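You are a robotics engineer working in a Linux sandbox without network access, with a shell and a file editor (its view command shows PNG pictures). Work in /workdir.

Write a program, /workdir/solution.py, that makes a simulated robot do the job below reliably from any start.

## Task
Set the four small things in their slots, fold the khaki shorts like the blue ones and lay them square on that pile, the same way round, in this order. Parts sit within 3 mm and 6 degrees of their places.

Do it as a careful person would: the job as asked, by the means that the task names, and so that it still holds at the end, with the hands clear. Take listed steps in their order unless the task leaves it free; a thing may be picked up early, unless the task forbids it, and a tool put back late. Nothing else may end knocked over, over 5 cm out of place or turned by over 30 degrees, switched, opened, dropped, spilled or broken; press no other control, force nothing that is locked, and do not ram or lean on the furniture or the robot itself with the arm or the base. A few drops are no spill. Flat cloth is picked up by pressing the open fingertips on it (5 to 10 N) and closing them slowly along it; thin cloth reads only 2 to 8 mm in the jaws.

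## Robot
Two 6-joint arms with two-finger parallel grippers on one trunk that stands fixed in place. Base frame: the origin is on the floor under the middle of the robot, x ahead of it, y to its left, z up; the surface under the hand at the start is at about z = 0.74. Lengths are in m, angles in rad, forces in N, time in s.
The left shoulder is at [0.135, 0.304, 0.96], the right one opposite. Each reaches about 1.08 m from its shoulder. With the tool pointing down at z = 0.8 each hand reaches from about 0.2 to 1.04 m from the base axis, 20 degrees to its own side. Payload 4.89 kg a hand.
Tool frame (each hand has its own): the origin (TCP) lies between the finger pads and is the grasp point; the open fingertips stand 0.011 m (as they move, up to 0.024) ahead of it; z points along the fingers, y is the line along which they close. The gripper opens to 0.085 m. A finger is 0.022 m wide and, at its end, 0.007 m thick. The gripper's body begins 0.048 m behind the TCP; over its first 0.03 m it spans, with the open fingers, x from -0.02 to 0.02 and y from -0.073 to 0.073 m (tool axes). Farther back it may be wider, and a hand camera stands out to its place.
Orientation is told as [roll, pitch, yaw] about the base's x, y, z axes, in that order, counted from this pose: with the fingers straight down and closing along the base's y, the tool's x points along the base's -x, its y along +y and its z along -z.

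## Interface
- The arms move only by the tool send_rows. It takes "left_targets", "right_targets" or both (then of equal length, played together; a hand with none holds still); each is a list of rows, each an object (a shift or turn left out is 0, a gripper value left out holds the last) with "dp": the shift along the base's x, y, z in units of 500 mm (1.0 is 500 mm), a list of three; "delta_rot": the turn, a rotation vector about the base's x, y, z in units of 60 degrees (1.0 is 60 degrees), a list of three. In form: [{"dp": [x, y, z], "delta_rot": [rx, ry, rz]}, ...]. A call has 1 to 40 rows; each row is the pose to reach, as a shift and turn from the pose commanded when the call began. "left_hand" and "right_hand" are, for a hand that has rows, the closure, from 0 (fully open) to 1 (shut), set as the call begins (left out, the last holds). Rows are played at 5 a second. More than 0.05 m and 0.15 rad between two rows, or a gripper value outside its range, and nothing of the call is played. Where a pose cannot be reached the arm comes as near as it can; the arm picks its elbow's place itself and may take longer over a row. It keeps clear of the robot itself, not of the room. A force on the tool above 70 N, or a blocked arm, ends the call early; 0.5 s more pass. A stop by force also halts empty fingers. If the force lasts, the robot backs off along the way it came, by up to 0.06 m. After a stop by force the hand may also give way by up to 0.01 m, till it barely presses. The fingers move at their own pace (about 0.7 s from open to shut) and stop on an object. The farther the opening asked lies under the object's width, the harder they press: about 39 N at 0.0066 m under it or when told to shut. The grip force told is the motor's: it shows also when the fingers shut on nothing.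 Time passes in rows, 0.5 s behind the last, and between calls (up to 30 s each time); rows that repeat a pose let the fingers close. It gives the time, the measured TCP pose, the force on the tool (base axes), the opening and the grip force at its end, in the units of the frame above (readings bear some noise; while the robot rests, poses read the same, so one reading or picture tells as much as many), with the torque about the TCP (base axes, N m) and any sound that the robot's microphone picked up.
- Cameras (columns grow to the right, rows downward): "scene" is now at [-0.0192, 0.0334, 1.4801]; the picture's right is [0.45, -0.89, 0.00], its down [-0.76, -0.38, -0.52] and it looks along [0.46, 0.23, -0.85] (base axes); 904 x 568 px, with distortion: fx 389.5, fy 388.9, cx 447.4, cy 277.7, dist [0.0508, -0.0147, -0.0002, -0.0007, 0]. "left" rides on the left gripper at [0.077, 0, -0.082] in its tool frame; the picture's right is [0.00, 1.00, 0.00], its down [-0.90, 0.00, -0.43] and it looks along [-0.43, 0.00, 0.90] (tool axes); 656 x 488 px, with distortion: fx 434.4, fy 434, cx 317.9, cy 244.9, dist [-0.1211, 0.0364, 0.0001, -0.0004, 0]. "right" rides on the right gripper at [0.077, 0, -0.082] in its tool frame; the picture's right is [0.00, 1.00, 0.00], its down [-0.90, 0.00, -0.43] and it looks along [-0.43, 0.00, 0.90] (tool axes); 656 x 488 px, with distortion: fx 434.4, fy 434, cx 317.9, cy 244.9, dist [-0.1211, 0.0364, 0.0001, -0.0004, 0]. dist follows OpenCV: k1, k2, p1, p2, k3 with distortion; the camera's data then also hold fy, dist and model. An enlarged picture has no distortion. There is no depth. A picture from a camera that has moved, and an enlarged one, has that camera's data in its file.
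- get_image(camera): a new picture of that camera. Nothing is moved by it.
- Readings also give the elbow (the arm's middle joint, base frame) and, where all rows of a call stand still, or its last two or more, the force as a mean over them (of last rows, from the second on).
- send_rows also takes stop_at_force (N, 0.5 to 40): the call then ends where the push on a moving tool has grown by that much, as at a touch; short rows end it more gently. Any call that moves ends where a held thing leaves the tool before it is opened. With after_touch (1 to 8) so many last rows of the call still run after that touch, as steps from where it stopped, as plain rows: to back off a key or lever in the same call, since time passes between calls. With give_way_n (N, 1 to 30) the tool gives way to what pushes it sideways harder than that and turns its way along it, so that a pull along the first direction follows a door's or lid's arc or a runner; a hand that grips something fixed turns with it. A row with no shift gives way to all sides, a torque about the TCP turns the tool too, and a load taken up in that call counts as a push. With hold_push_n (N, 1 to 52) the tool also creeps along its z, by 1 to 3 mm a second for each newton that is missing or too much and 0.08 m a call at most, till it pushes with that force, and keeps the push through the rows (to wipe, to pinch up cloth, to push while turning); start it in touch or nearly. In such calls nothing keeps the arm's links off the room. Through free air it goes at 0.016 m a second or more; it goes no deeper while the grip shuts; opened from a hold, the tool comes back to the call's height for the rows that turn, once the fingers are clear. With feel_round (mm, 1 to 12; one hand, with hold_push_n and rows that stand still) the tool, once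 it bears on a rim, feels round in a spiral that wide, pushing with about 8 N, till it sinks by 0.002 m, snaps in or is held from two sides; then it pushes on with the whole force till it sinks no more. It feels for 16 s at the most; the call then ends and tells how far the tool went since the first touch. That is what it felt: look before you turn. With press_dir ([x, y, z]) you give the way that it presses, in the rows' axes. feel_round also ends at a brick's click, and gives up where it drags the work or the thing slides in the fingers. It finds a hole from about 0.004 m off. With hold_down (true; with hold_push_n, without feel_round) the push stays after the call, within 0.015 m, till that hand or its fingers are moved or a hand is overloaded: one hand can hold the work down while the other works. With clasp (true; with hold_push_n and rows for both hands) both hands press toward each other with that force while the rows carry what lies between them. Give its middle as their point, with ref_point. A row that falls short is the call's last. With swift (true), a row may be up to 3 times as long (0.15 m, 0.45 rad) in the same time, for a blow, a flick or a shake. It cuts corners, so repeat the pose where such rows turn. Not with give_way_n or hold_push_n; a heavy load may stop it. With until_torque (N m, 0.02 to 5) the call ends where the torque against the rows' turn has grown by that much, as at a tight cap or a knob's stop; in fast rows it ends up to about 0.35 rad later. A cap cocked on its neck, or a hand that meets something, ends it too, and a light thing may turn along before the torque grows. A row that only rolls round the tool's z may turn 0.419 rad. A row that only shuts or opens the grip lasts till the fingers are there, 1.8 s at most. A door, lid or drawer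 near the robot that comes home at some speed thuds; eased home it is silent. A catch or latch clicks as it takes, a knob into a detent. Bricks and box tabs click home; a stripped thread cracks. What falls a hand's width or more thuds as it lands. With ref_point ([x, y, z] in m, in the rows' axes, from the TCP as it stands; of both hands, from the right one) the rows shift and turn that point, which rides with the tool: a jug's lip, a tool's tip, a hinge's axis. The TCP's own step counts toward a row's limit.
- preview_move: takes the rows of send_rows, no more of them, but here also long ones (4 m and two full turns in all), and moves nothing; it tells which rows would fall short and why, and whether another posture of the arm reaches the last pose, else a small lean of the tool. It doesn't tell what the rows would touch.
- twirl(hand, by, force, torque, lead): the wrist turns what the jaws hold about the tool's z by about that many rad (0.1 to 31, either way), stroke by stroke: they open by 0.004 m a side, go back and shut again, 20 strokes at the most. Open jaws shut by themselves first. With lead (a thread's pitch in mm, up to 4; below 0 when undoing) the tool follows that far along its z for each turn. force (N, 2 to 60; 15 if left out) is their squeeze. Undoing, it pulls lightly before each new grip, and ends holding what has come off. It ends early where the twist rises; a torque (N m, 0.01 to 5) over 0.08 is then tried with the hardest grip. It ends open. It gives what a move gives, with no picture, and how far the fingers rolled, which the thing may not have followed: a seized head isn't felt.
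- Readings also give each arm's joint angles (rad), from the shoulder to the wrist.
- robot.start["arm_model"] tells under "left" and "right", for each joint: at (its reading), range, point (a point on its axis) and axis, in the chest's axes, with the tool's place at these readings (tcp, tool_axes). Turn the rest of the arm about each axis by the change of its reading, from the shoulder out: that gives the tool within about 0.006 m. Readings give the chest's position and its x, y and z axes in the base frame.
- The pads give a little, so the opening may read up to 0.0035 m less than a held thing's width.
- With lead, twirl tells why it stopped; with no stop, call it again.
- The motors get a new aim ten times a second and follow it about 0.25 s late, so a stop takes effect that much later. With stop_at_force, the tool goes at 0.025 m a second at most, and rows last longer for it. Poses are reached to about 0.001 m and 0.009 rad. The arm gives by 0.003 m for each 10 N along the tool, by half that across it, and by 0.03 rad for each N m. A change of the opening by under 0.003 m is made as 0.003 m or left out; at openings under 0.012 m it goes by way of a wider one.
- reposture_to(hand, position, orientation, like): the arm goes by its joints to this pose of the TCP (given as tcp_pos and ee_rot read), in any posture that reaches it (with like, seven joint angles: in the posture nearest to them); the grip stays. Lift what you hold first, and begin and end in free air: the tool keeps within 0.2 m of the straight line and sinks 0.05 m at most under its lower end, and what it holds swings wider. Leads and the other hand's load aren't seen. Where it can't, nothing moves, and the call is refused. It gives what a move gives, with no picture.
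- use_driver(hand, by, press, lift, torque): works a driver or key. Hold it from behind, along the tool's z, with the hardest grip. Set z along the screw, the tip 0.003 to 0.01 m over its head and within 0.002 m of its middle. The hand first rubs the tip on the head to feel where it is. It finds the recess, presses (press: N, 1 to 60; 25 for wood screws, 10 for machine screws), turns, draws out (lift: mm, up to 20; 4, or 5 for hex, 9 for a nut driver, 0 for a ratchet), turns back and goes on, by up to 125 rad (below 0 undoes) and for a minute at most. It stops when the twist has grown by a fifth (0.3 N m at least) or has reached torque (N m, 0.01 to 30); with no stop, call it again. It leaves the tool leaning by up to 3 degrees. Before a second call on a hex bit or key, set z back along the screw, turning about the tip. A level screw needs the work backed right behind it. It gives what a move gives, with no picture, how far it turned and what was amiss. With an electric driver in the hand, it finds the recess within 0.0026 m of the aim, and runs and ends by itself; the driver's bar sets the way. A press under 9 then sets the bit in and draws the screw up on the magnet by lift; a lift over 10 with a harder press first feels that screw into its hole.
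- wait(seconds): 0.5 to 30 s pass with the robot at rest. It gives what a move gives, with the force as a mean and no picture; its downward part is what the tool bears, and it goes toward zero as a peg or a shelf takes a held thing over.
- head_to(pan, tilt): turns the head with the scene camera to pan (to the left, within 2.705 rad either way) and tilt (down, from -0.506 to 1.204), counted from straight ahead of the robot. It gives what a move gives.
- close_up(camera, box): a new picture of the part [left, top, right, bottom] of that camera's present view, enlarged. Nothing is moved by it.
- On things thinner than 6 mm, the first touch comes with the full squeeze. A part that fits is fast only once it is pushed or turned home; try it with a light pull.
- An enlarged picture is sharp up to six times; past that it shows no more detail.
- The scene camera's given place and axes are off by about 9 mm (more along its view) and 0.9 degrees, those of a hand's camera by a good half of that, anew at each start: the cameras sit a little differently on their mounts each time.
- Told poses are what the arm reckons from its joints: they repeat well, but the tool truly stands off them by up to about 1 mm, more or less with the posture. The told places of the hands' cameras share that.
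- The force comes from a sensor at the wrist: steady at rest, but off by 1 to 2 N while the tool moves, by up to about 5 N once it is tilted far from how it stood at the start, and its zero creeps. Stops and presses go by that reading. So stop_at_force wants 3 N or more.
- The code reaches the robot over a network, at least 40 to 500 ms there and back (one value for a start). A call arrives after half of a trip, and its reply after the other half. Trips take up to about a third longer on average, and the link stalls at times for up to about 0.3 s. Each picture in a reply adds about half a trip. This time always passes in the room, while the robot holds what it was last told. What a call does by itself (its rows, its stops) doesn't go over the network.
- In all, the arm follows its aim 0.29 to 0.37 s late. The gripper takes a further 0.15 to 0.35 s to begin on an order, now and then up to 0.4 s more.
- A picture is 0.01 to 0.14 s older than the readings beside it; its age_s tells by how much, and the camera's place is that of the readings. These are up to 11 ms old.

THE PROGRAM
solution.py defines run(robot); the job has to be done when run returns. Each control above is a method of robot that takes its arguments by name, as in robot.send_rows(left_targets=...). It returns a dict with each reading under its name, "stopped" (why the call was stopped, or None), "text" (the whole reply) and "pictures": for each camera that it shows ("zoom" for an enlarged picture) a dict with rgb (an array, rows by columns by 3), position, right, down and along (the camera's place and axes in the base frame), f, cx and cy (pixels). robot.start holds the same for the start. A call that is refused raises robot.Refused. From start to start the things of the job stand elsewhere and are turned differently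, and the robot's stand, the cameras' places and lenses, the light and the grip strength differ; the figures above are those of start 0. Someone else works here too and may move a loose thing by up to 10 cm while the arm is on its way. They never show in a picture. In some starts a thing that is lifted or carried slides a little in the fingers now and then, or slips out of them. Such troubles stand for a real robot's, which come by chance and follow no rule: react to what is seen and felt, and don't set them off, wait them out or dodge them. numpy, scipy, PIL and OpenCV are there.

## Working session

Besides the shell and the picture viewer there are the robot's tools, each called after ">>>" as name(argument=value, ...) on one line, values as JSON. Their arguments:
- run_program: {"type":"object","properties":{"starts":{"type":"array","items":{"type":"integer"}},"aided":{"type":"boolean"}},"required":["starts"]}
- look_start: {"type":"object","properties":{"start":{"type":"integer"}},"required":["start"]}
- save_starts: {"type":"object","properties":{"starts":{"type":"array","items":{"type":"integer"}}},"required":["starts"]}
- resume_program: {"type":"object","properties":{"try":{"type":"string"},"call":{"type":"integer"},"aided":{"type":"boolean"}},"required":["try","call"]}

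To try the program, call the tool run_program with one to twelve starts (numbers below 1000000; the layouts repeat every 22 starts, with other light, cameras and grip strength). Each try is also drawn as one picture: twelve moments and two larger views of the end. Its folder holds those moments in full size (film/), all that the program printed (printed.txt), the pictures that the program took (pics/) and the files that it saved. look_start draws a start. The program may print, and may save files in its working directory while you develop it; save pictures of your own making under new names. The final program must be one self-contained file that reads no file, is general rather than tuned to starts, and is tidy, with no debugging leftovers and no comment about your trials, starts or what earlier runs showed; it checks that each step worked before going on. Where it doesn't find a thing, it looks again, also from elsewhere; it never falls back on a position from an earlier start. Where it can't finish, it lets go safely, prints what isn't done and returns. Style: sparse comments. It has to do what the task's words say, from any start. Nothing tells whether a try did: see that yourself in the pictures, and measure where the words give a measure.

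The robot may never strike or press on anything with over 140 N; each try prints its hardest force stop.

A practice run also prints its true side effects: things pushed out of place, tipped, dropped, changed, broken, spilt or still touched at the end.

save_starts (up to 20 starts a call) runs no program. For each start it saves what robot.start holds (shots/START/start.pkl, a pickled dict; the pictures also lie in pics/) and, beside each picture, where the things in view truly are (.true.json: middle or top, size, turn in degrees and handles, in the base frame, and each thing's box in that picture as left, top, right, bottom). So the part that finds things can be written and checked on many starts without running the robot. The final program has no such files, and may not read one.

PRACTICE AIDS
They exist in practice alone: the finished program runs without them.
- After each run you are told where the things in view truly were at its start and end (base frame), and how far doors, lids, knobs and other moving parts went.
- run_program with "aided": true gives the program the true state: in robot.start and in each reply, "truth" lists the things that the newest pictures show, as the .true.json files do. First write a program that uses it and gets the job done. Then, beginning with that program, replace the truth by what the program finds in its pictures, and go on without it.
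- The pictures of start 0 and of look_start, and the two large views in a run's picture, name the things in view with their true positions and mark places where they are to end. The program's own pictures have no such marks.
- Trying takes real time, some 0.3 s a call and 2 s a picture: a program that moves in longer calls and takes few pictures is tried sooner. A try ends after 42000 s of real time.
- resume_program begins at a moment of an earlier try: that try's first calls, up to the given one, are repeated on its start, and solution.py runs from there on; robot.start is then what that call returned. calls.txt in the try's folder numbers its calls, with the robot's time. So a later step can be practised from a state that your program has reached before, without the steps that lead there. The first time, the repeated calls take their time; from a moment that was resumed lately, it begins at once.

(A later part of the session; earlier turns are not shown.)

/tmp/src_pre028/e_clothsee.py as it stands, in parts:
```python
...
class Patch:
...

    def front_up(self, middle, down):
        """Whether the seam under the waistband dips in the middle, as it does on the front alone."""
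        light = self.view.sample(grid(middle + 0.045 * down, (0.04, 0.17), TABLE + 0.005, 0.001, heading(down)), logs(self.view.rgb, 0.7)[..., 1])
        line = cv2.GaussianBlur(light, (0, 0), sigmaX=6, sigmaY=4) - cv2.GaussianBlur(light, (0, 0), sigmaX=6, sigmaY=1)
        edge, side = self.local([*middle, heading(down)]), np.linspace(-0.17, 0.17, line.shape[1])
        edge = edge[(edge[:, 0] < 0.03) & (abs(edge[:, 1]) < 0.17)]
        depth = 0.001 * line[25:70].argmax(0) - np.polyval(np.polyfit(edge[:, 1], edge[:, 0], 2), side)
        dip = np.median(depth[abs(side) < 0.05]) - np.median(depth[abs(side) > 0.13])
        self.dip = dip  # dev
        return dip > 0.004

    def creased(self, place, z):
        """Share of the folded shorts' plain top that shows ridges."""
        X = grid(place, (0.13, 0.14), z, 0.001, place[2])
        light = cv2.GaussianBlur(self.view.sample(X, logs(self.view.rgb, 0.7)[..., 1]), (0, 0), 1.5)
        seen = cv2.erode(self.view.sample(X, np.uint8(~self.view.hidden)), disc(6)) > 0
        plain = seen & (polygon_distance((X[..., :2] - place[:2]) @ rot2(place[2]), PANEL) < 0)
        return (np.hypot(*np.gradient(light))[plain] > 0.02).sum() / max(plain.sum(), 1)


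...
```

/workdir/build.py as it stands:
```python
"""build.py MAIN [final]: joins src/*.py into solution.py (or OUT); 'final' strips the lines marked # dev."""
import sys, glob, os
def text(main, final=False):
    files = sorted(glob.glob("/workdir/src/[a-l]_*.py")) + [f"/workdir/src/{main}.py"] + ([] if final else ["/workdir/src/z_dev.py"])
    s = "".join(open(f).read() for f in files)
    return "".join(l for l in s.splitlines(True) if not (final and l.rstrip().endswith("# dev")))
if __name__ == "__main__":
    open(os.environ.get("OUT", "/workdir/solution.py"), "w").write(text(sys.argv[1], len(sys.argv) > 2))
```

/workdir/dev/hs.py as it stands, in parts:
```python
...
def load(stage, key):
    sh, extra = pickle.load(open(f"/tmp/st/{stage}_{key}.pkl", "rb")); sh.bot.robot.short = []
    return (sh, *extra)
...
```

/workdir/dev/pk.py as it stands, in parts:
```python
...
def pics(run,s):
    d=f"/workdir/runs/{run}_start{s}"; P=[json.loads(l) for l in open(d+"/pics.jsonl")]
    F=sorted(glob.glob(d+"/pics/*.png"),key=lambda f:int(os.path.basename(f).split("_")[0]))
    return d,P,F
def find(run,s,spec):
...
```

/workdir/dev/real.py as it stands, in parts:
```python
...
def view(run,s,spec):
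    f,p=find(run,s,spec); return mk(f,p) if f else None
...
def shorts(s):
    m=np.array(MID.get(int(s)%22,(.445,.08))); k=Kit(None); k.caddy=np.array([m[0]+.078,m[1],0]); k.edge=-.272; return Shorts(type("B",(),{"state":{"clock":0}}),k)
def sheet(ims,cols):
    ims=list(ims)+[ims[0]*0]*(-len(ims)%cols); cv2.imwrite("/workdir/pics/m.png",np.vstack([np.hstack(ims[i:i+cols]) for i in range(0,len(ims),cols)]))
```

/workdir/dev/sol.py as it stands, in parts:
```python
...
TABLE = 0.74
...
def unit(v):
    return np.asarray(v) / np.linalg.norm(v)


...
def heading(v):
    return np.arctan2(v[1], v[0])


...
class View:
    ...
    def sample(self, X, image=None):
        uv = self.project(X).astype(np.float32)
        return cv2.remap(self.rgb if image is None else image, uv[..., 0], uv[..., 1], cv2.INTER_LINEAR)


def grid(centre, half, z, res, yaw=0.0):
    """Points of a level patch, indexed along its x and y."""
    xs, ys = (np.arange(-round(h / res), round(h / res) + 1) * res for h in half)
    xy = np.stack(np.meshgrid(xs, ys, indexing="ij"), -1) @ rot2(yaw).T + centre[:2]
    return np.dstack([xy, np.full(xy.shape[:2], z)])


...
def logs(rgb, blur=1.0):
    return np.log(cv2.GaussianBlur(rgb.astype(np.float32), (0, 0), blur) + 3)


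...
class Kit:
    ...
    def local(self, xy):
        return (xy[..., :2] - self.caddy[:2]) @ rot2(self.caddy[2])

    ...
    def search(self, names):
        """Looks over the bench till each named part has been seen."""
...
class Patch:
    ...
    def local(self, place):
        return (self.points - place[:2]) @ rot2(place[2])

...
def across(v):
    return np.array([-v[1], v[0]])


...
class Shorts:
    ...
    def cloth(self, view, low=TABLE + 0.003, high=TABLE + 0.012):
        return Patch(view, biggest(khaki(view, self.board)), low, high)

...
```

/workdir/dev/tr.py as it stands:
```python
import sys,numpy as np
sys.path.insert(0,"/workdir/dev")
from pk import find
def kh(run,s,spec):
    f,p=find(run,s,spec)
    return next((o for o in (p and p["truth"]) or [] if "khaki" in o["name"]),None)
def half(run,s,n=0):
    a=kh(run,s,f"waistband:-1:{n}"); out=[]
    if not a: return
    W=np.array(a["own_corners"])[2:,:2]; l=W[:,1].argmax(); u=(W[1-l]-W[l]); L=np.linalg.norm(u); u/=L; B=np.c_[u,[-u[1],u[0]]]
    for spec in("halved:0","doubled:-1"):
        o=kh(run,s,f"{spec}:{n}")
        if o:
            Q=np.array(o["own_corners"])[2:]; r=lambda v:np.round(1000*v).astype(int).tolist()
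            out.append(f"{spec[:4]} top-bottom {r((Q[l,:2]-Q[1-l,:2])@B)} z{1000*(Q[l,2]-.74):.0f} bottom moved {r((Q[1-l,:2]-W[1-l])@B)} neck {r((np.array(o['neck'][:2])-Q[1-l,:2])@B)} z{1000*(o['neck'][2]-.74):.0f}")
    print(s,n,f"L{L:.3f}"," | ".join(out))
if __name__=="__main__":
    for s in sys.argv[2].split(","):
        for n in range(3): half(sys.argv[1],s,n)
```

```bash
cd /workdir; sed -n '/done/,$p' runs/028_start180/log.txt | sed 's/|[0-9]*\]/]/; s/| L \(\[[^]]*\]\) \[[^]]*\] \([0-9.]*\) R \(\[[^]]*\]\) \[[^]]*\] \([0-9.]*\).*/ L\2 R\4/' | cut -c1-140 | grep -v "\] touch"
```

```text
[234.3] done {'magnet', 'stone', 'tape', 'chalk'}  L0.085 R0.085
[247.3] found left [0.8026, -0.1248] 0.036 [0.8026, -0.1248]  L0.085 R0.085
[257.9] grabbed left  L0.0051 R0.085
[265.4] hoisted left  L0.0051 R0.085
[270.7] tip right [0.7295, -0.0489, 1.205] 1.195  L0.0051 R0.085
[282.2] took right 1.57  L0.0051 R0.0031
[290.6] swapped right  L0.085 R0.0031
[295.9] tip left [0.715, 0.0669, 1.01] 1.005  L0.085 R0.0031
[304.8] took left 1.43  L0.0027 R0.0031
[309.1] spread 0.6353 0.405 -0.0095 0.4062  L0.0027 R0.0027
[325.4] laid 0.6606 0.4704  L0.0605 R0.0605
[327.4] waistband [0.6522, 0.6756] [0.6891, 0.3173] 0.0104 0.1091  L0.085 R0.0605
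[327.4] face False -0.0005  L0.085 R0.0605
[336.4] pinch left  L0.0074 R0.0605
[336.4] TROUBLE the shorts lie face down  L0.0074 R0.0605
[350.5] hoisted left  L0.0055 R0.085
[355.9] tip right [0.7904, -0.0141, 1.205] 1.23  L0.0055 R0.085
[363.9] took right 1.57  L0.0055 R0.007
[372.8] swapped right  L0.085 R0.0062
[378.1] tip left [0.6422, -0.0068, 1.04] 0.99  L0.085 R0.0062
[387.0] took left 1.57  L0.0023 R0.0062
[391.3] spread 0.6009 0.295 -0.0546 0.4226  L0.0023 R0.0066
[409.0] laid 0.6606 0.4704  L0.0601 R0.0601
[411.0] waistband [0.6618, 0.657] [0.7058, 0.2861] 0.0043 0.1054  L0.0846 R0.0601
[411.0] face False 0.0003  L0.0846 R0.0601
[420.8] pinch left  L0.0051 R0.0601
[420.8] TROUBLE the shorts lie face down  L0.0051 R0.0601
[434.9] hoisted left  L0.0043 R0.085
[440.2] tip right [0.6372, -0.0683, 1.185] 1.135  L0.0043 R0.085
[449.1] took right 1.57  L0.0043 R0.0027
[457.7] swapped right  L0.085 R0.0027
[463.0] tip left [0.6663, 0.0253, 1.015] 1.0  L0.085 R0.0027
[471.5] took left 1.43  L0.0027 R0.0027
[475.8] spread 0.6257 0.395 -0.0209 0.4079  L0.0023 R0.0027
[491.7] laid 0.6606 0.4704  L0.0605 R0.0605
[493.7] waistband [0.6401, 0.6551] [0.6833, 0.2954] 0.0093 0.1104  L0.085 R0.0605
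[493.7] face False -0.0001  L0.085 R0.0605
```

```bash
cd /workdir/dev; cat pk.py | head -40; python3 pk.py 028 3 530 'waistband:-1:0,waistband:-1:1,waistband:-1:2' 180
```

```text
"""pk.py RUN COLS W 'tag[:k[:nth]],...' starts : montage of the picture taken k pictures after (k>=0) / before (k<0) the nth trace line with that tag"""
import sys,re,json,glob,os,numpy as np,cv2
def pics(run,s):
    d=f"/workdir/runs/{run}_start{s}"; P=[json.loads(l) for l in open(d+"/pics.jsonl")]
    F=sorted(glob.glob(d+"/pics/*.png"),key=lambda f:int(os.path.basename(f).split("_")[0]))
    return d,P,F
def find(run,s,spec):
    d,P,F=pics(run,s); F=F[len(F)-len(P):]
    tag,k,n=(spec.split(":")+["-1","0"][len(spec.split(":"))-1:])[:3]; tag=tag.replace("_"," "); k=int(k); n=int(n)
    L=[l for l in open(d+"/log.txt")]; L=L[next((i for i,l in enumerate(L) if "] done" in l),0):]
    T=[float(l[1:].split("|")[0]) for l in L if re.match(r"\[[\d.]+\|\d+\] "+tag+r"( \[| [\d|lrN-]|  |$)",l) or (tag=="TROUBLE" and "] TROUBLE" in l)]
    if not -len(T)<=n<len(T): return None,None
    i=sum(p["t"]<=T[n]+0.051 for p in P)+k
    if k>=0 and i>0 and P[i-1]["t"]>T[n]-0.051: i-=1
    return (F[i],P[i]) if 0<=i<len(F) else (None,None)
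if __name__=="__main__":
    run,cols,W=sys.argv[1],int(sys.argv[2]),int(sys.argv[3]); H=W*488//656; ims=[]
    for s in sys.argv[5].split(","):
        for spec in sys.argv[4].split(","):
            s_,*n=s.split(":"); sp=spec if not n else ":".join((spec.split(":")+["-1"])[:2]+n)
            f,p=find(run,s_,sp); im=np.zeros((H,W,3),np.uint8)
            if f:
                im=cv2.imread(f)
                if im.shape[1]>700: im=im[:,70:834]
                im=cv2.resize(im,(W,H),interpolation=cv2.INTER_AREA); im=np.uint8(np.clip(im*(170/max(60,np.percentile(im,85))),0,255))
            cv2.putText(im,f"{s} {spec}",(3,14),0,.45,(255,255,0),1); ims.append(im)
    ims+=[ims[0]*0]*(-len(ims)%cols)
    cv2.imwrite("/workdir/pics/m.png",np.vstack([np.hstack(ims[i:i+cols]) for i in range(0,len(ims),cols)]))
```

View /workdir/pics/m.png

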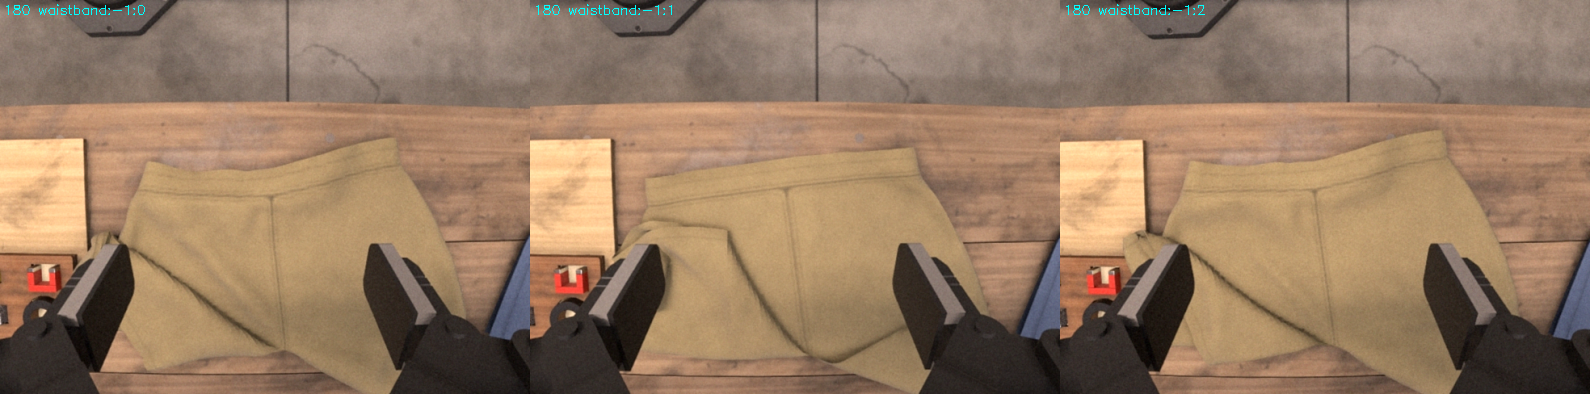

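```bash
cd /workdir/dev; cat > corners.py <<'E'
import sys,json,numpy as np
run,s,t0,t1=sys.argv[1],sys.argv[2],float(sys.argv[3]),float(sys.argv[4]); last=None
for l in open(f"/workdir/runs/{run}_start{s}/pics.jsonl"):
    p=json.loads(l)
    if not t0<=p["t"]<=t1: continue
    k=[o for o in (p["truth"] or []) if "khaki" in o["name"]]
    if not k or (last and p["t"]-last<2.5): continue
    last=p["t"]; r=lambda v:str(np.round(1000*np.array(v)).astype(int).tolist()).replace(" ","")
    print(round(p["t"]),p["cam"],r(k[0]["own_corners"]),"L",r(p["left_tcp_pos"]),"R",r(p["right_tcp_pos"]))
E
python3 corners.py 028 180 326 500; grep -A12 "face False" ../runs/027_start197/log.txt | cut -c1-100 | head -14
```

```text
327 left [[842,253,783],[1098,835,754],[649,671,744],[695,339,742]] L [733,468,1114] R [450,-30,1049]
332 left [[842,252,784],[1098,835,754],[649,671,744],[695,339,742]] L [927,352,770] R [450,-29,1049]
350 scene [[684,58,1476],[791,-76,1142],[769,65,1205],[715,-97,1387]] L [670,0,1636] R [520,-260,1080]
356 right [[680,56,1476],[784,-79,1142],[756,59,1202],[716,-102,1389]] L [670,0,1636] R [512,-94,1263]
364 right [[679,57,1476],[796,-26,1149],[748,62,1201],[723,-101,1389]] L [670,1,1636] R [791,-13,1204]
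373 scene [[666,-13,988],[700,-47,1638],[711,-16,1238],[698,-22,1032]] L [520,260,1077] R [670,1,1639]
378 left [[672,2,989],[699,-47,1637],[708,-2,1236],[694,-6,1031]] L [512,95,1020] R [670,0,1639]
387 left [[675,-24,990],[699,-47,1637],[710,-7,1237],[704,-24,1032]] L [642,-7,1036] R [670,1,1639]
391 scene [[664,332,1534],[625,-343,1555],[633,-189,1136],[667,112,1117]] L [630,288,1545] R [630,-288,1549]
411 left [[1089,840,760],[809,240,754],[704,287,748],[663,649,750]] L [732,469,1110] R [450,-29,1049]
416 left [[1089,840,760],[809,240,754],[704,287,748],[663,649,750]] L [942,332,764] R [450,-29,1049]
435 scene [[612,-83,1143],[704,86,1449],[673,80,1415],[713,37,1222]] L [671,0,1636] R [520,-260,1079]
440 right [[608,-78,1144],[701,84,1448],[669,75,1413],[702,27,1220]] L [670,0,1636] R [511,-94,1167]
449 right [[612,-85,1150],[702,84,1448],[670,76,1414],[704,26,1220]] L [671,0,1636] R [637,-68,1184]
458 scene [[668,-46,1639],[660,22,983],[667,-57,1023],[725,150,1253]] L [520,259,1076] R [670,1,1639]
463 left [[668,-46,1639],[669,26,982],[680,-70,1025],[711,155,1255]] L [512,94,1030] R [670,1,1639]
472 left [[668,-46,1639],[681,20,979],[685,-76,1025],[712,157,1255]] L [666,25,1011] R [670,1,1638]
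476 scene [[605,-333,1569],[650,327,1540],[610,184,1138],[633,-188,1130]] L [630,300,1545] R [630,-300,1549]
494 left [[784,213,764],[1088,829,751],[638,649,746],[691,318,743]] L [733,468,1111] R [450,-29,1049]
499 left [[784,213,764],[1088,829,751],[638,649,746],[691,318,743]] L [920,335,768] R [450,-29,1049]
[213.7|2439] face False 0.0007 | L [0.577, 0.576, 1.112] [-0.3, 0.1, 0.9] 0.0847 R [0.45, 0.076, 1.0
[218.3|2506] touch left | L [0.741, 0.4, 0.763] [-0.8, -0.5, 2.3] 0.06 R [0.45, 0.076, 1.05] [-0.3, 
[221.6|2583] pinch left | L [0.741, 0.4, 0.768] [0.6, -0.1, 7.4] 0.006 R [0.45, 0.076, 1.05] [-0.3, 
[221.6|2583] TROUBLE the shorts lie face down | L [0.741, 0.4, 0.768] [0.6, -0.1, 7.4] 0.006 R [0.45
[234.5|2908] hoisted left | L [0.62, -0.001, 1.636] [1.2, -2.2, -6.2] 0.0048 R [0.52, -0.261, 1.08] 
[238.1|2999] tip right [0.6114, -0.0147, 1.165] 1.12 | L [0.619, -0.0, 1.636] [0.3, -2.0, -5.9] 0.00
[245.0|3153] took right 1.57 | L [0.62, -0.001, 1.636] [1.2, -1.5, -6.0] 0.0048 R [0.611, -0.015, 1.
[252.5|3392] swapped right | L [0.519, 0.26, 1.077] [0.0, -1.6, -2.8] 0.0847 R [0.619, -0.001, 1.64]
[256.1|3507] tip left [0.5853, -0.0027, 1.03] 0.98 | L [0.461, 0.094, 1.01] [-0.1, -1.7, -2.7] 0.084
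[261.2|3626] took left 1.57 | L [0.585, -0.003, 1.027] [0.8, -2.5, -3.0] 0.0024 R [0.62, -0.0, 1.639
[265.2|3758] spread 0.6112 0.39 -0.0467 0.4173 | L [0.579, 0.293, 1.546] [-0.4, -3.1, -3.0] 0.0024 R
[279.7|4259] laid 0.4757 0.5765 | L [0.783, 0.84, 0.931] [0.5, -3.0, -0.4] 0.0605 R [0.45, 0.076, 1.
[281.4|4266] waistband [0.4646, 0.7148] [0.5365, 0.3377] 0.0033 0.1201 | L [0.577, 0.576, 1.11] [0.3
```

```bash
cd /workdir/dev; cat > faces.py <<'E'
from pk import *
import glob
out=[]
for d in sorted(glob.glob("/workdir/runs/0[12][0-9]_start*/log.txt")):
    run,s=d.split("/")[3].split("_start")
    L=[l for l in open(d) if "] waistband" in l or "] face" in l]; n=-1
    for i,l in enumerate(L):
        if "] waistband" not in l: continue
        n+=1
        face=L[i+1].split("]")[1].split("|")[0].strip() if i+1<len(L) and "] face" in L[i+1] else ""
        try: f,p=find(run,s,f"waistband:-1:{n}")
        except Exception as e: continue
        if not f: continue
        k=[o for o in (p["truth"] or []) if "khaki" in o["name"]]
        if not k: continue
        c=np.array(k[0]["own_corners"]); err=re.search(r"\] ([\d.]+) ([\d.]+) \|",l)
        out.append((run,s,n,"W0left" if c[2,1]>c[3,1] else "W0right",face,err.group(1) if err else None,f))
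for o in sorted(out,key=lambda o:o[3]): print(*o[:6])
import pickle; pickle.dump(out,open("/tmp/faces.pkl","wb"))
E
python3 faces.py | awk '{printf "%s; ", $0} END {print ""}'
```

```text
015 154 0 W0left  0.0033; 015 154 1 W0left  0.0032; 015 155 0 W0left  0.0045; 015 160 0 W0left  0.004; 015 164 0 W0left  0.0037; 015 168 0 W0left  None; 015 168 1 W0left  None; 018 168 0 W0left  0.003; 020 176 0 W0left  0.0039; 020 177 0 W0left  0.004; 020 178 0 W0left  0.0034; 020 179 0 W0left  0.0038; 020 181 0 W0left  0.0037; 020 186 0 W0left  0.0037; 020 190 0 W0left  0.0051; 021 180 0 W0left face True 0.012 0.0033; 021 181 0 W0left face True 0.0098 0.0035; 021 182 0 W0left face True 0.014 0.0034; 021 182 2 W0left face True 0.0069 0.0054; 021 183 0 W0left face True 0.0121 0.0033; 021 183 2 W0left face True 0.0106 0.0065; 021 184 0 W0left face True 0.0112 0.0032; 021 184 2 W0left face True 0.0065 0.006; 021 185 0 W0left face True 0.0116 0.003; 021 188 0 W0left face False 0.006 0.0037; 021 189 0 W0left face True 0.0127 0.0041; 021 189 2 W0left face True 0.009 0.0056; 021 190 0 W0left face True 0.0119 0.0031; 021 190 2 W0left face True 0.0099 0.0052; 021 193 0 W0left face True 0.0126 0.0035; 021 194 0 W0left face True 0.0103 0.0035; 021 194 2 W0left face True 0.0075 0.007; 021 197 1 W0left face True 0.0114 0.0034; 027 154 0 W0left face True 0.0107 0.0035; 027 155 0 W0left face True 0.0127 0.0041; 027 155 1 W0left face True 0.0081 0.0047; 027 156 0 W0left face True 0.0131 0.0032; 027 157 0 W0left face True 0.0117 0.0043; 027 164 0 W0left face True 0.011 0.0035; 027 165 0 W0left face True 0.0111 0.0036; 027 165 1 W0left face True 0.0108 0.004; 027 169 0 W0left face True 0.0087 0.0037; 027 169 1 W0left  0.0095; 027 174 0 W0left face True 0.0137 0.0038; 027 180 0 W0left face True 0.0138 0.0089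; 027 182 0 W0left face True 0.0133 0.0047; 027 190 0 W0left face True 0.0123 0.0035; 027 190 1 W0left face True 0.0097 0.0033; 027 197 1 W0left face True 0.0103 0.0033; 028 156 0 W0left face True 0.0052 0.0031; 028 161 0 W0left face True 0.0118 0.004; 028 163 0 W0left face True 0.0137 0.0033; 028 169 0 W0left face True 0.0096 0.0038; 028 170 0 W0left face True 0.0103 0.004; 028 172 0 W0left face True 0.0114 0.0032; 028 173 0 W0left face True 0.0134 0.004; 028 180 0 W0left face False -0.0005 0.0104; 028 180 2 W0left face False -0.0001 0.0093; 028 182 0 W0left face True 0.0144 0.0026; 028 188 0 W0left face True 0.0114 0.0034; 028 190 0 W0left face True 0.0118 0.0033; 028 197 0 W0left face True 0.0106 0.0032; 015 163 0 W0right  0.004; 015 163 1 W0right  None; 015 163 2 W0right  None; 015 169 0 W0right  0.0044; 018 159 0 W0right  0.003; 020 180 0 W0right  0.0072; 020 188 0 W0right  0.004; 020 191 0 W0right  0.0045; 020 192 0 W0right  0.0045; 020 195 0 W0right  0.0039; 021 180 1 W0right face False -0.0004 0.0031; 021 182 1 W0right face False -0.0013 0.0037; 021 183 1 W0right face False -0.0002 0.0041; 021 184 1 W0right face False -0.001 0.0037; 021 188 1 W0right  0.0106; 021 188 2 W0right face True 0.0062 0.0079; 021 189 1 W0right face False -0.0014 0.0042; 021 190 1 W0right face False -0.0013 0.003; 021 194 1 W0right face False -0.0027 0.0042; 021 197 0 W0right face False 0.001 0.0044; 027 180 1 W0right face False 0.0009 0.0036; 027 197 0 W0right face False 0.0007 0.0047; 028 172 1 W0right face False -0.0021 0.0044; 028 180 1 W0right face False 0.0003 0.0043; 
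```

```bash
cd /workdir/dev; cat real.py; cat pile.py | head -30
```

```text
"""View objects from saved pictures"""
import sys,os,re,json,subprocess,numpy as np,cv2
subprocess.run("OUT=dev/sol.py python3 build.py m_none", shell=True, cwd="/workdir"); sys.path.insert(0,"/workdir/dev")
import sol; from sol import *
from pk import find,pics
from pile import lines,vec
def mk(f,p):
    c=json.load(open(f[:-4]+".json")); c["rgb"]=cv2.imread(f)[...,::-1]; v=View(c,np.array(p["mount"]))
    if p["cam"] in HANDS: v.hidden=jaws(v,p[p["cam"]+"_width"])
    return v
def view(run,s,spec):
    f,p=find(run,s,spec); return mk(f,p) if f else None
MID={0:(.395,.03),1:(.495,.03),2:(.395,.13),9:(.395,.13),13:(.395,.13),3:(.445,.18),21:(.445,.18),4:(.795,.13),5:(.745,.08),16:(.745,.08),6:(.495,.08),17:(.495,.08),10:(.495,.13),18:(.495,.13),12:(.845,.08),15:(.845,.08),14:(.495,.23)}
def shorts(s):
    m=np.array(MID.get(int(s)%22,(.445,.08))); k=Kit(None); k.caddy=np.array([m[0]+.078,m[1],0]); k.edge=-.272; return Shorts(type("B",(),{"state":{"clock":0}}),k)
def sheet(ims,cols):
    ims=list(ims)+[ims[0]*0]*(-len(ims)%cols); cv2.imwrite("/workdir/pics/m.png",np.vstack([np.hstack(ims[i:i+cols]) for i in range(0,len(ims),cols)]))
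"""pile.py RUN starts [S] : packs before / after the tow, rectified into the fitted / pile frame, with outline and true corners"""
import sys,re,json,os,subprocess,numpy as np,cv2
sys.path.insert(0,"/workdir/dev")
from pk import find
from tr import kh
FOLDED = np.array([[-0.136, 0.1525], [0.136, 0.1525], [0.136, -0.0345], [0.096, -0.0345], [0.067, -0.0485], [0.067, -0.1575], [-0.078, -0.1365], [-0.136, -0.1245]])
rot2=lambda a:np.array([[np.cos(a),-np.sin(a)],[np.sin(a),np.cos(a)]])
def rect(f,p,place,z,S,span=.21):
    from scipy.spatial.transform import Rotation as Rot
    c=json.load(open(f[:-4]+".json")); g=np.linspace(span,-span,S); L=np.stack(np.meshgrid(g,g,indexing="ij"),-1); X=np.dstack([L@rot2(place[2]).T+place[:2],np.full((S,S),z)])
    R=np.array([c["right"],c["down"],c["along"]]).T; m=np.array(p["mount"]); pos=np.array(c["position"])+R@m[:3]*0
    Y=((X-pos)@R).reshape(-1,3); K=np.array([[c["f"],0,c["cx"]],[0,c.get("fy",c["f"]),c["cy"]],[0,0,1]]); px=cv2.projectPoints(Y,np.zeros(3),np.zeros(3),K,np.array(c.get("dist",[0]*5),float))[0].reshape(S,S,2).astype(np.float32)
    im=cv2.remap(cv2.imread(f),px[...,0],px[...,1],cv2.INTER_CUBIC); im=np.uint8(np.clip(im*(185/max(60,np.percentile(im,85))),0,255))
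    P=lambda xy:np.int32(np.round((span-np.array(xy)[...,::-1])/(2*span)*S))
    cv2.polylines(im,[P(FOLDED)],True,(255,255,255),1,cv2.LINE_AA); return im,P
def lines(run,s,tag):
    return [l for l in open(f"/workdir/runs/{run}_start{s}/log.txt") if re.match(r"\[[\d.]+\|\d+\] "+tag+r" \[",l)]
vec=lambda l:np.array(eval(re.search(r"\] [a-z ]+ (\[.*?\])",l).group(1)))
if __name__=="__main__":
    run=sys.argv[1]; S=int(sys.argv[3]) if len(sys.argv)>3 else 260; ims=[]; only=sys.argv[4] if len(sys.argv)>4 else ""
    for s in sys.argv[2].split(","):
        packs=lines(run,s,"pack"); piles=lines(run,s,"pile"); t=lambda l:float(l[1:].split("|")[0]); edges=[t(l) for l in lines(run,s,"edges")]
        for n,l in enumerate(packs):
            on=t(l) in edges or any(abs(t(l)-e)<.3 for e in edges)
            if only=="on" and not on or only=="last" and n<len(packs)-1: continue
            place=vec([q for q in piles if t(q)<=t(l)][-1]) if on else vec(l); f,p=find(run,s,f"pack:-1:{n}"); im,P=rect(f,p,place,.78 if on else .748,S); o=kh(run,s,f"pack:-1:{n}"); txt=""
            if o:
                Q=(np.array(o["own_corners"]+[o["neck"]])[:,:2]-place[:2])@rot2(place[2]); D=Q-FOLDED[[5,5,2,2,1]]
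                for q,col in zip(Q,[(0,0,255),(0,128,255),(255,0,0),(255,128,0),(0,255,0)]): cv2.circle(im,tuple(P(q).tolist()),3,col,-1)
                print(s,"on " if on else "pre","H,H,W,W,C",str(np.round(1000*D).astype(int).tolist()).replace(" ",""),"top",o.get("top_z"))
```

```bash
cd /workdir/dev; cat > facecache.py <<'E'
from real import *
import pickle
data=[]
for run,s,n,side,face,err,f in pickle.load(open("/tmp/faces.pkl","rb")):
    if err is None or float(err)>.014: continue
    L=[l for l in open(f"/workdir/runs/{run}_start{s}/log.txt") if "] waistband" in l][n]
    m=re.search(r"waistband (\[.*?\]) (\[.*?\])",L)
    if not m: continue
    left,right=(np.array(eval(g)) for g in m.groups()); v=view(run,s,f"waistband:-1:{n}")
    patch=shorts(s).cloth(v,TABLE+.002,TABLE+.005); data.append((f"{run}_{s}_{n}",side=="W0left",patch,left,right))
pickle.dump(data,open("/tmp/facedata.pkl","wb")); print(len(data))
E
python3 facecache.py; cat > faceshow.py <<'E'
from real import *
import pickle
D={d[0]:d for d in pickle.load(open("/tmp/facedata.pkl","rb"))}; ims=[]
for k in sys.argv[1].split(","):
    _,up,patch,left,right=D[k]; u=unit(right-left); v=across(u)
    X=grid((left+right)/2+.09*v,(.12,.26),TABLE+.005,.001,heading(v)); g=patch.view.sample(X,logs(patch.view.rgb,.5)[...,1])
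    g=np.uint8(np.clip(128+500*(g-cv2.GaussianBlur(g,(0,0),12)),0,255)); g=cv2.cvtColor(g,cv2.COLOR_GRAY2BGR); cv2.putText(g,f"{k} {'front' if up else 'back'}",(3,14),0,.45,(0,255,255),1); ims.append(g)
sheet(ims,3)
E
python3 faceshow.py 028_180_0,028_180_2,028_180_1,028_156_0,021_188_0,021_188_2,028_163_0,021_184_2,028_172_1,027_180_0,021_194_2,020_180_0
```

```text
82
```

View /workdir/pics/m.png

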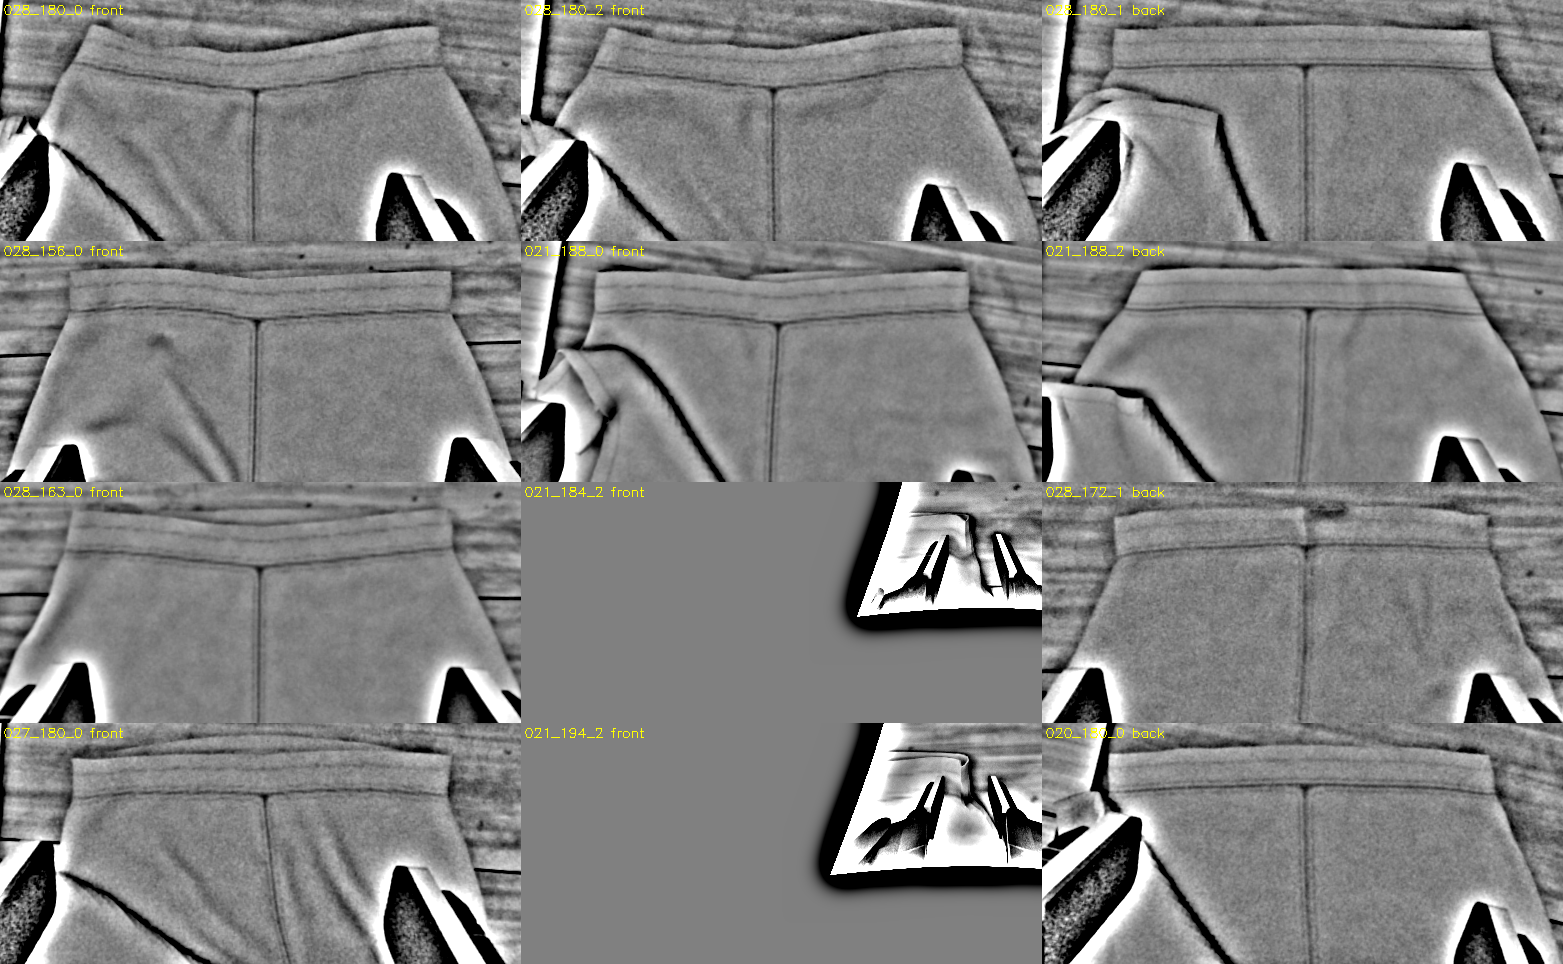

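```bash
cd /workdir/dev; cat > facetest.py <<'E'
from real import *
import pickle
R=[]
for k,up,self,left,right in pickle.load(open("/tmp/facedata.pkl","rb")):
    middle,down=(left+right)/2,across(unit(right-left))
    if self.area<.08 or np.linalg.norm(self.view.pos[:2]-middle)>.2 or abs(self.view.pos[2]-1.22)>.05: continue
    light = self.view.sample(grid(middle + 0.05 * down, (0.05, 0.17), TABLE + 0.005, 0.001, heading(down)), logs(self.view.rgb, 0.7)[..., 1])
    line = cv2.GaussianBlur(light, (0, 0), sigmaX=6, sigmaY=4) - cv2.GaussianBlur(light, (0, 0), sigmaX=6, sigmaY=1)
    edge, side = self.local([*middle, heading(down)]), np.linspace(-0.17, 0.17, line.shape[1])
    edge = edge[(edge[:, 0] < 0.035) & (abs(edge[:, 1]) < 0.17)]
    seam = 0.001 * line[30:80].argmax(0); top=np.polyval(np.polyfit(edge[:, 1], edge[:, 0], 2), side)
    dip=lambda d:np.median(d[abs(side) < 0.05]) - np.median(d[abs(side) > 0.13])
    R.append((up,round(1000*dip(seam),1),round(1000*dip(seam-top),1),round(1000*dip(seam-top/2),1),k))
for up in (0,1):
    r=sorted([x for x in R if x[0]==up],key=lambda x:x[3]); print(len(r)); print([tuple(float(y) for y in x[1:4])+(x[4],) for x in (r[:10] if up else r[-10:])])
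E
python3 facetest.py
```

```text
19
[(-5.0, 1.1, -1.9, '020_188_0'), (-4.0, 0.2, -1.9, '028_180_1'), (-4.0, 1.0, -1.5, '020_180_0'), (-4.0, 0.9, -1.3, '020_192_0'), (-0.5, -1.4, -1.0, '021_189_1'), (1.0, -0.4, 0.3, '021_180_1'), (2.0, -1.3, 0.4, '021_182_1'), (0.0, 0.8, 0.4, '027_180_1'), (-2.0, 6.2, 1.8, '021_188_2'), (-4.0, 12.0, 3.3, '021_188_1')]
54
[(7.0, 5.2, 6.1, '028_156_0'), (-1.0, 13.8, 6.3, '027_180_0'), (15.5, -0.1, 7.1, '028_180_2'), (9.0, 5.9, 7.4, '021_188_0'), (19.0, -0.5, 8.1, '028_180_0'), (7.0, 9.9, 8.4, '021_190_2'), (9.0, 8.0, 8.5, '027_155_1'), (11.0, 6.9, 8.9, '021_182_2'), (9.0, 8.8, 8.9, '027_169_0'), (7.0, 10.6, 9.0, '028_197_0')]
```

```bash
cd /workdir; python3 - <<'E'
p='src/e_clothsee.py'; s=open(p).read()
old=s[s.index('    def front_up'):s.index('    def creased')]
new='''    def front_up(self, middle, down):
        """Whether the seam under the waistband dips in the middle, as it does on the front alone, or the back's band shows above it."""
        light = self.view.sample(grid(middle + 0.05 * down, (0.05, 0.17), TABLE + 0.005, 0.001, heading(down)), logs(self.view.rgb, 0.7)[..., 1])
        line = cv2.GaussianBlur(light, (0, 0), sigmaX=6, sigmaY=4) - cv2.GaussianBlur(light, (0, 0), sigmaX=6, sigmaY=1)
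        edge, side = self.local([*middle, heading(down)]), np.linspace(-0.17, 0.17, line.shape[1])
        edge = edge[(edge[:, 0] < 0.035) & (abs(edge[:, 1]) < 0.17)]
        depth = 0.001 * line[30:80].argmax(0) - np.polyval(np.polyfit(edge[:, 1], edge[:, 0], 2), side) / 2
        dip = np.median(depth[abs(side) < 0.05]) - np.median(depth[abs(side) > 0.13])
        self.dip = dip  # dev
        return dip > 0.0047

'''
open(p,'w').write(s.replace(old,new))
E
cd dev; python3 pile.py 028 169,188,170,190,172,156 395
```

```text
169 pre H,H,W,W,C [[-10,87],[1,43],[3,15],[-29,10],[-8,-8]] top 0.778
169 on  H,H,W,W,C [[8,56],[9,56],[3,56],[-31,50],[-43,37]] top 0.808
188 pre H,H,W,W,C [[-84,62],[-16,59],[-4,35],[-4,3],[-20,-10]] top 0.792
188 pre H,H,W,W,C [[-28,-10],[-8,61],[-21,71],[-31,34],[-45,27]] top 0.814
170 pre H,H,W,W,C [[-11,37],[11,57],[-9,6],[0,9],[-11,1]] top 0.78
170 on  H,H,W,W,C [[-16,5],[15,45],[-4,9],[-5,13],[-15,8]] top 0.811
190 pre H,H,W,W,C [[-30,71],[-6,50],[2,10],[-11,22],[-13,6]] top 0.79
190 on  H,H,W,W,C [[-28,-7],[1,13],[-4,5],[-25,11],[-20,3]] top 0.806
172 pre H,H,W,W,C [[0,50],[22,56],[-4,-4],[-15,2],[-9,-5]] top 0.777
156 pre H,H,W,W,C [[-14,38],[5,50],[4,11],[-4,5],[-16,-6]] top 0.776
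156 on  H,H,W,W,C [[8,25],[28,57],[12,23],[0,19],[-20,6]] top 0.803
```

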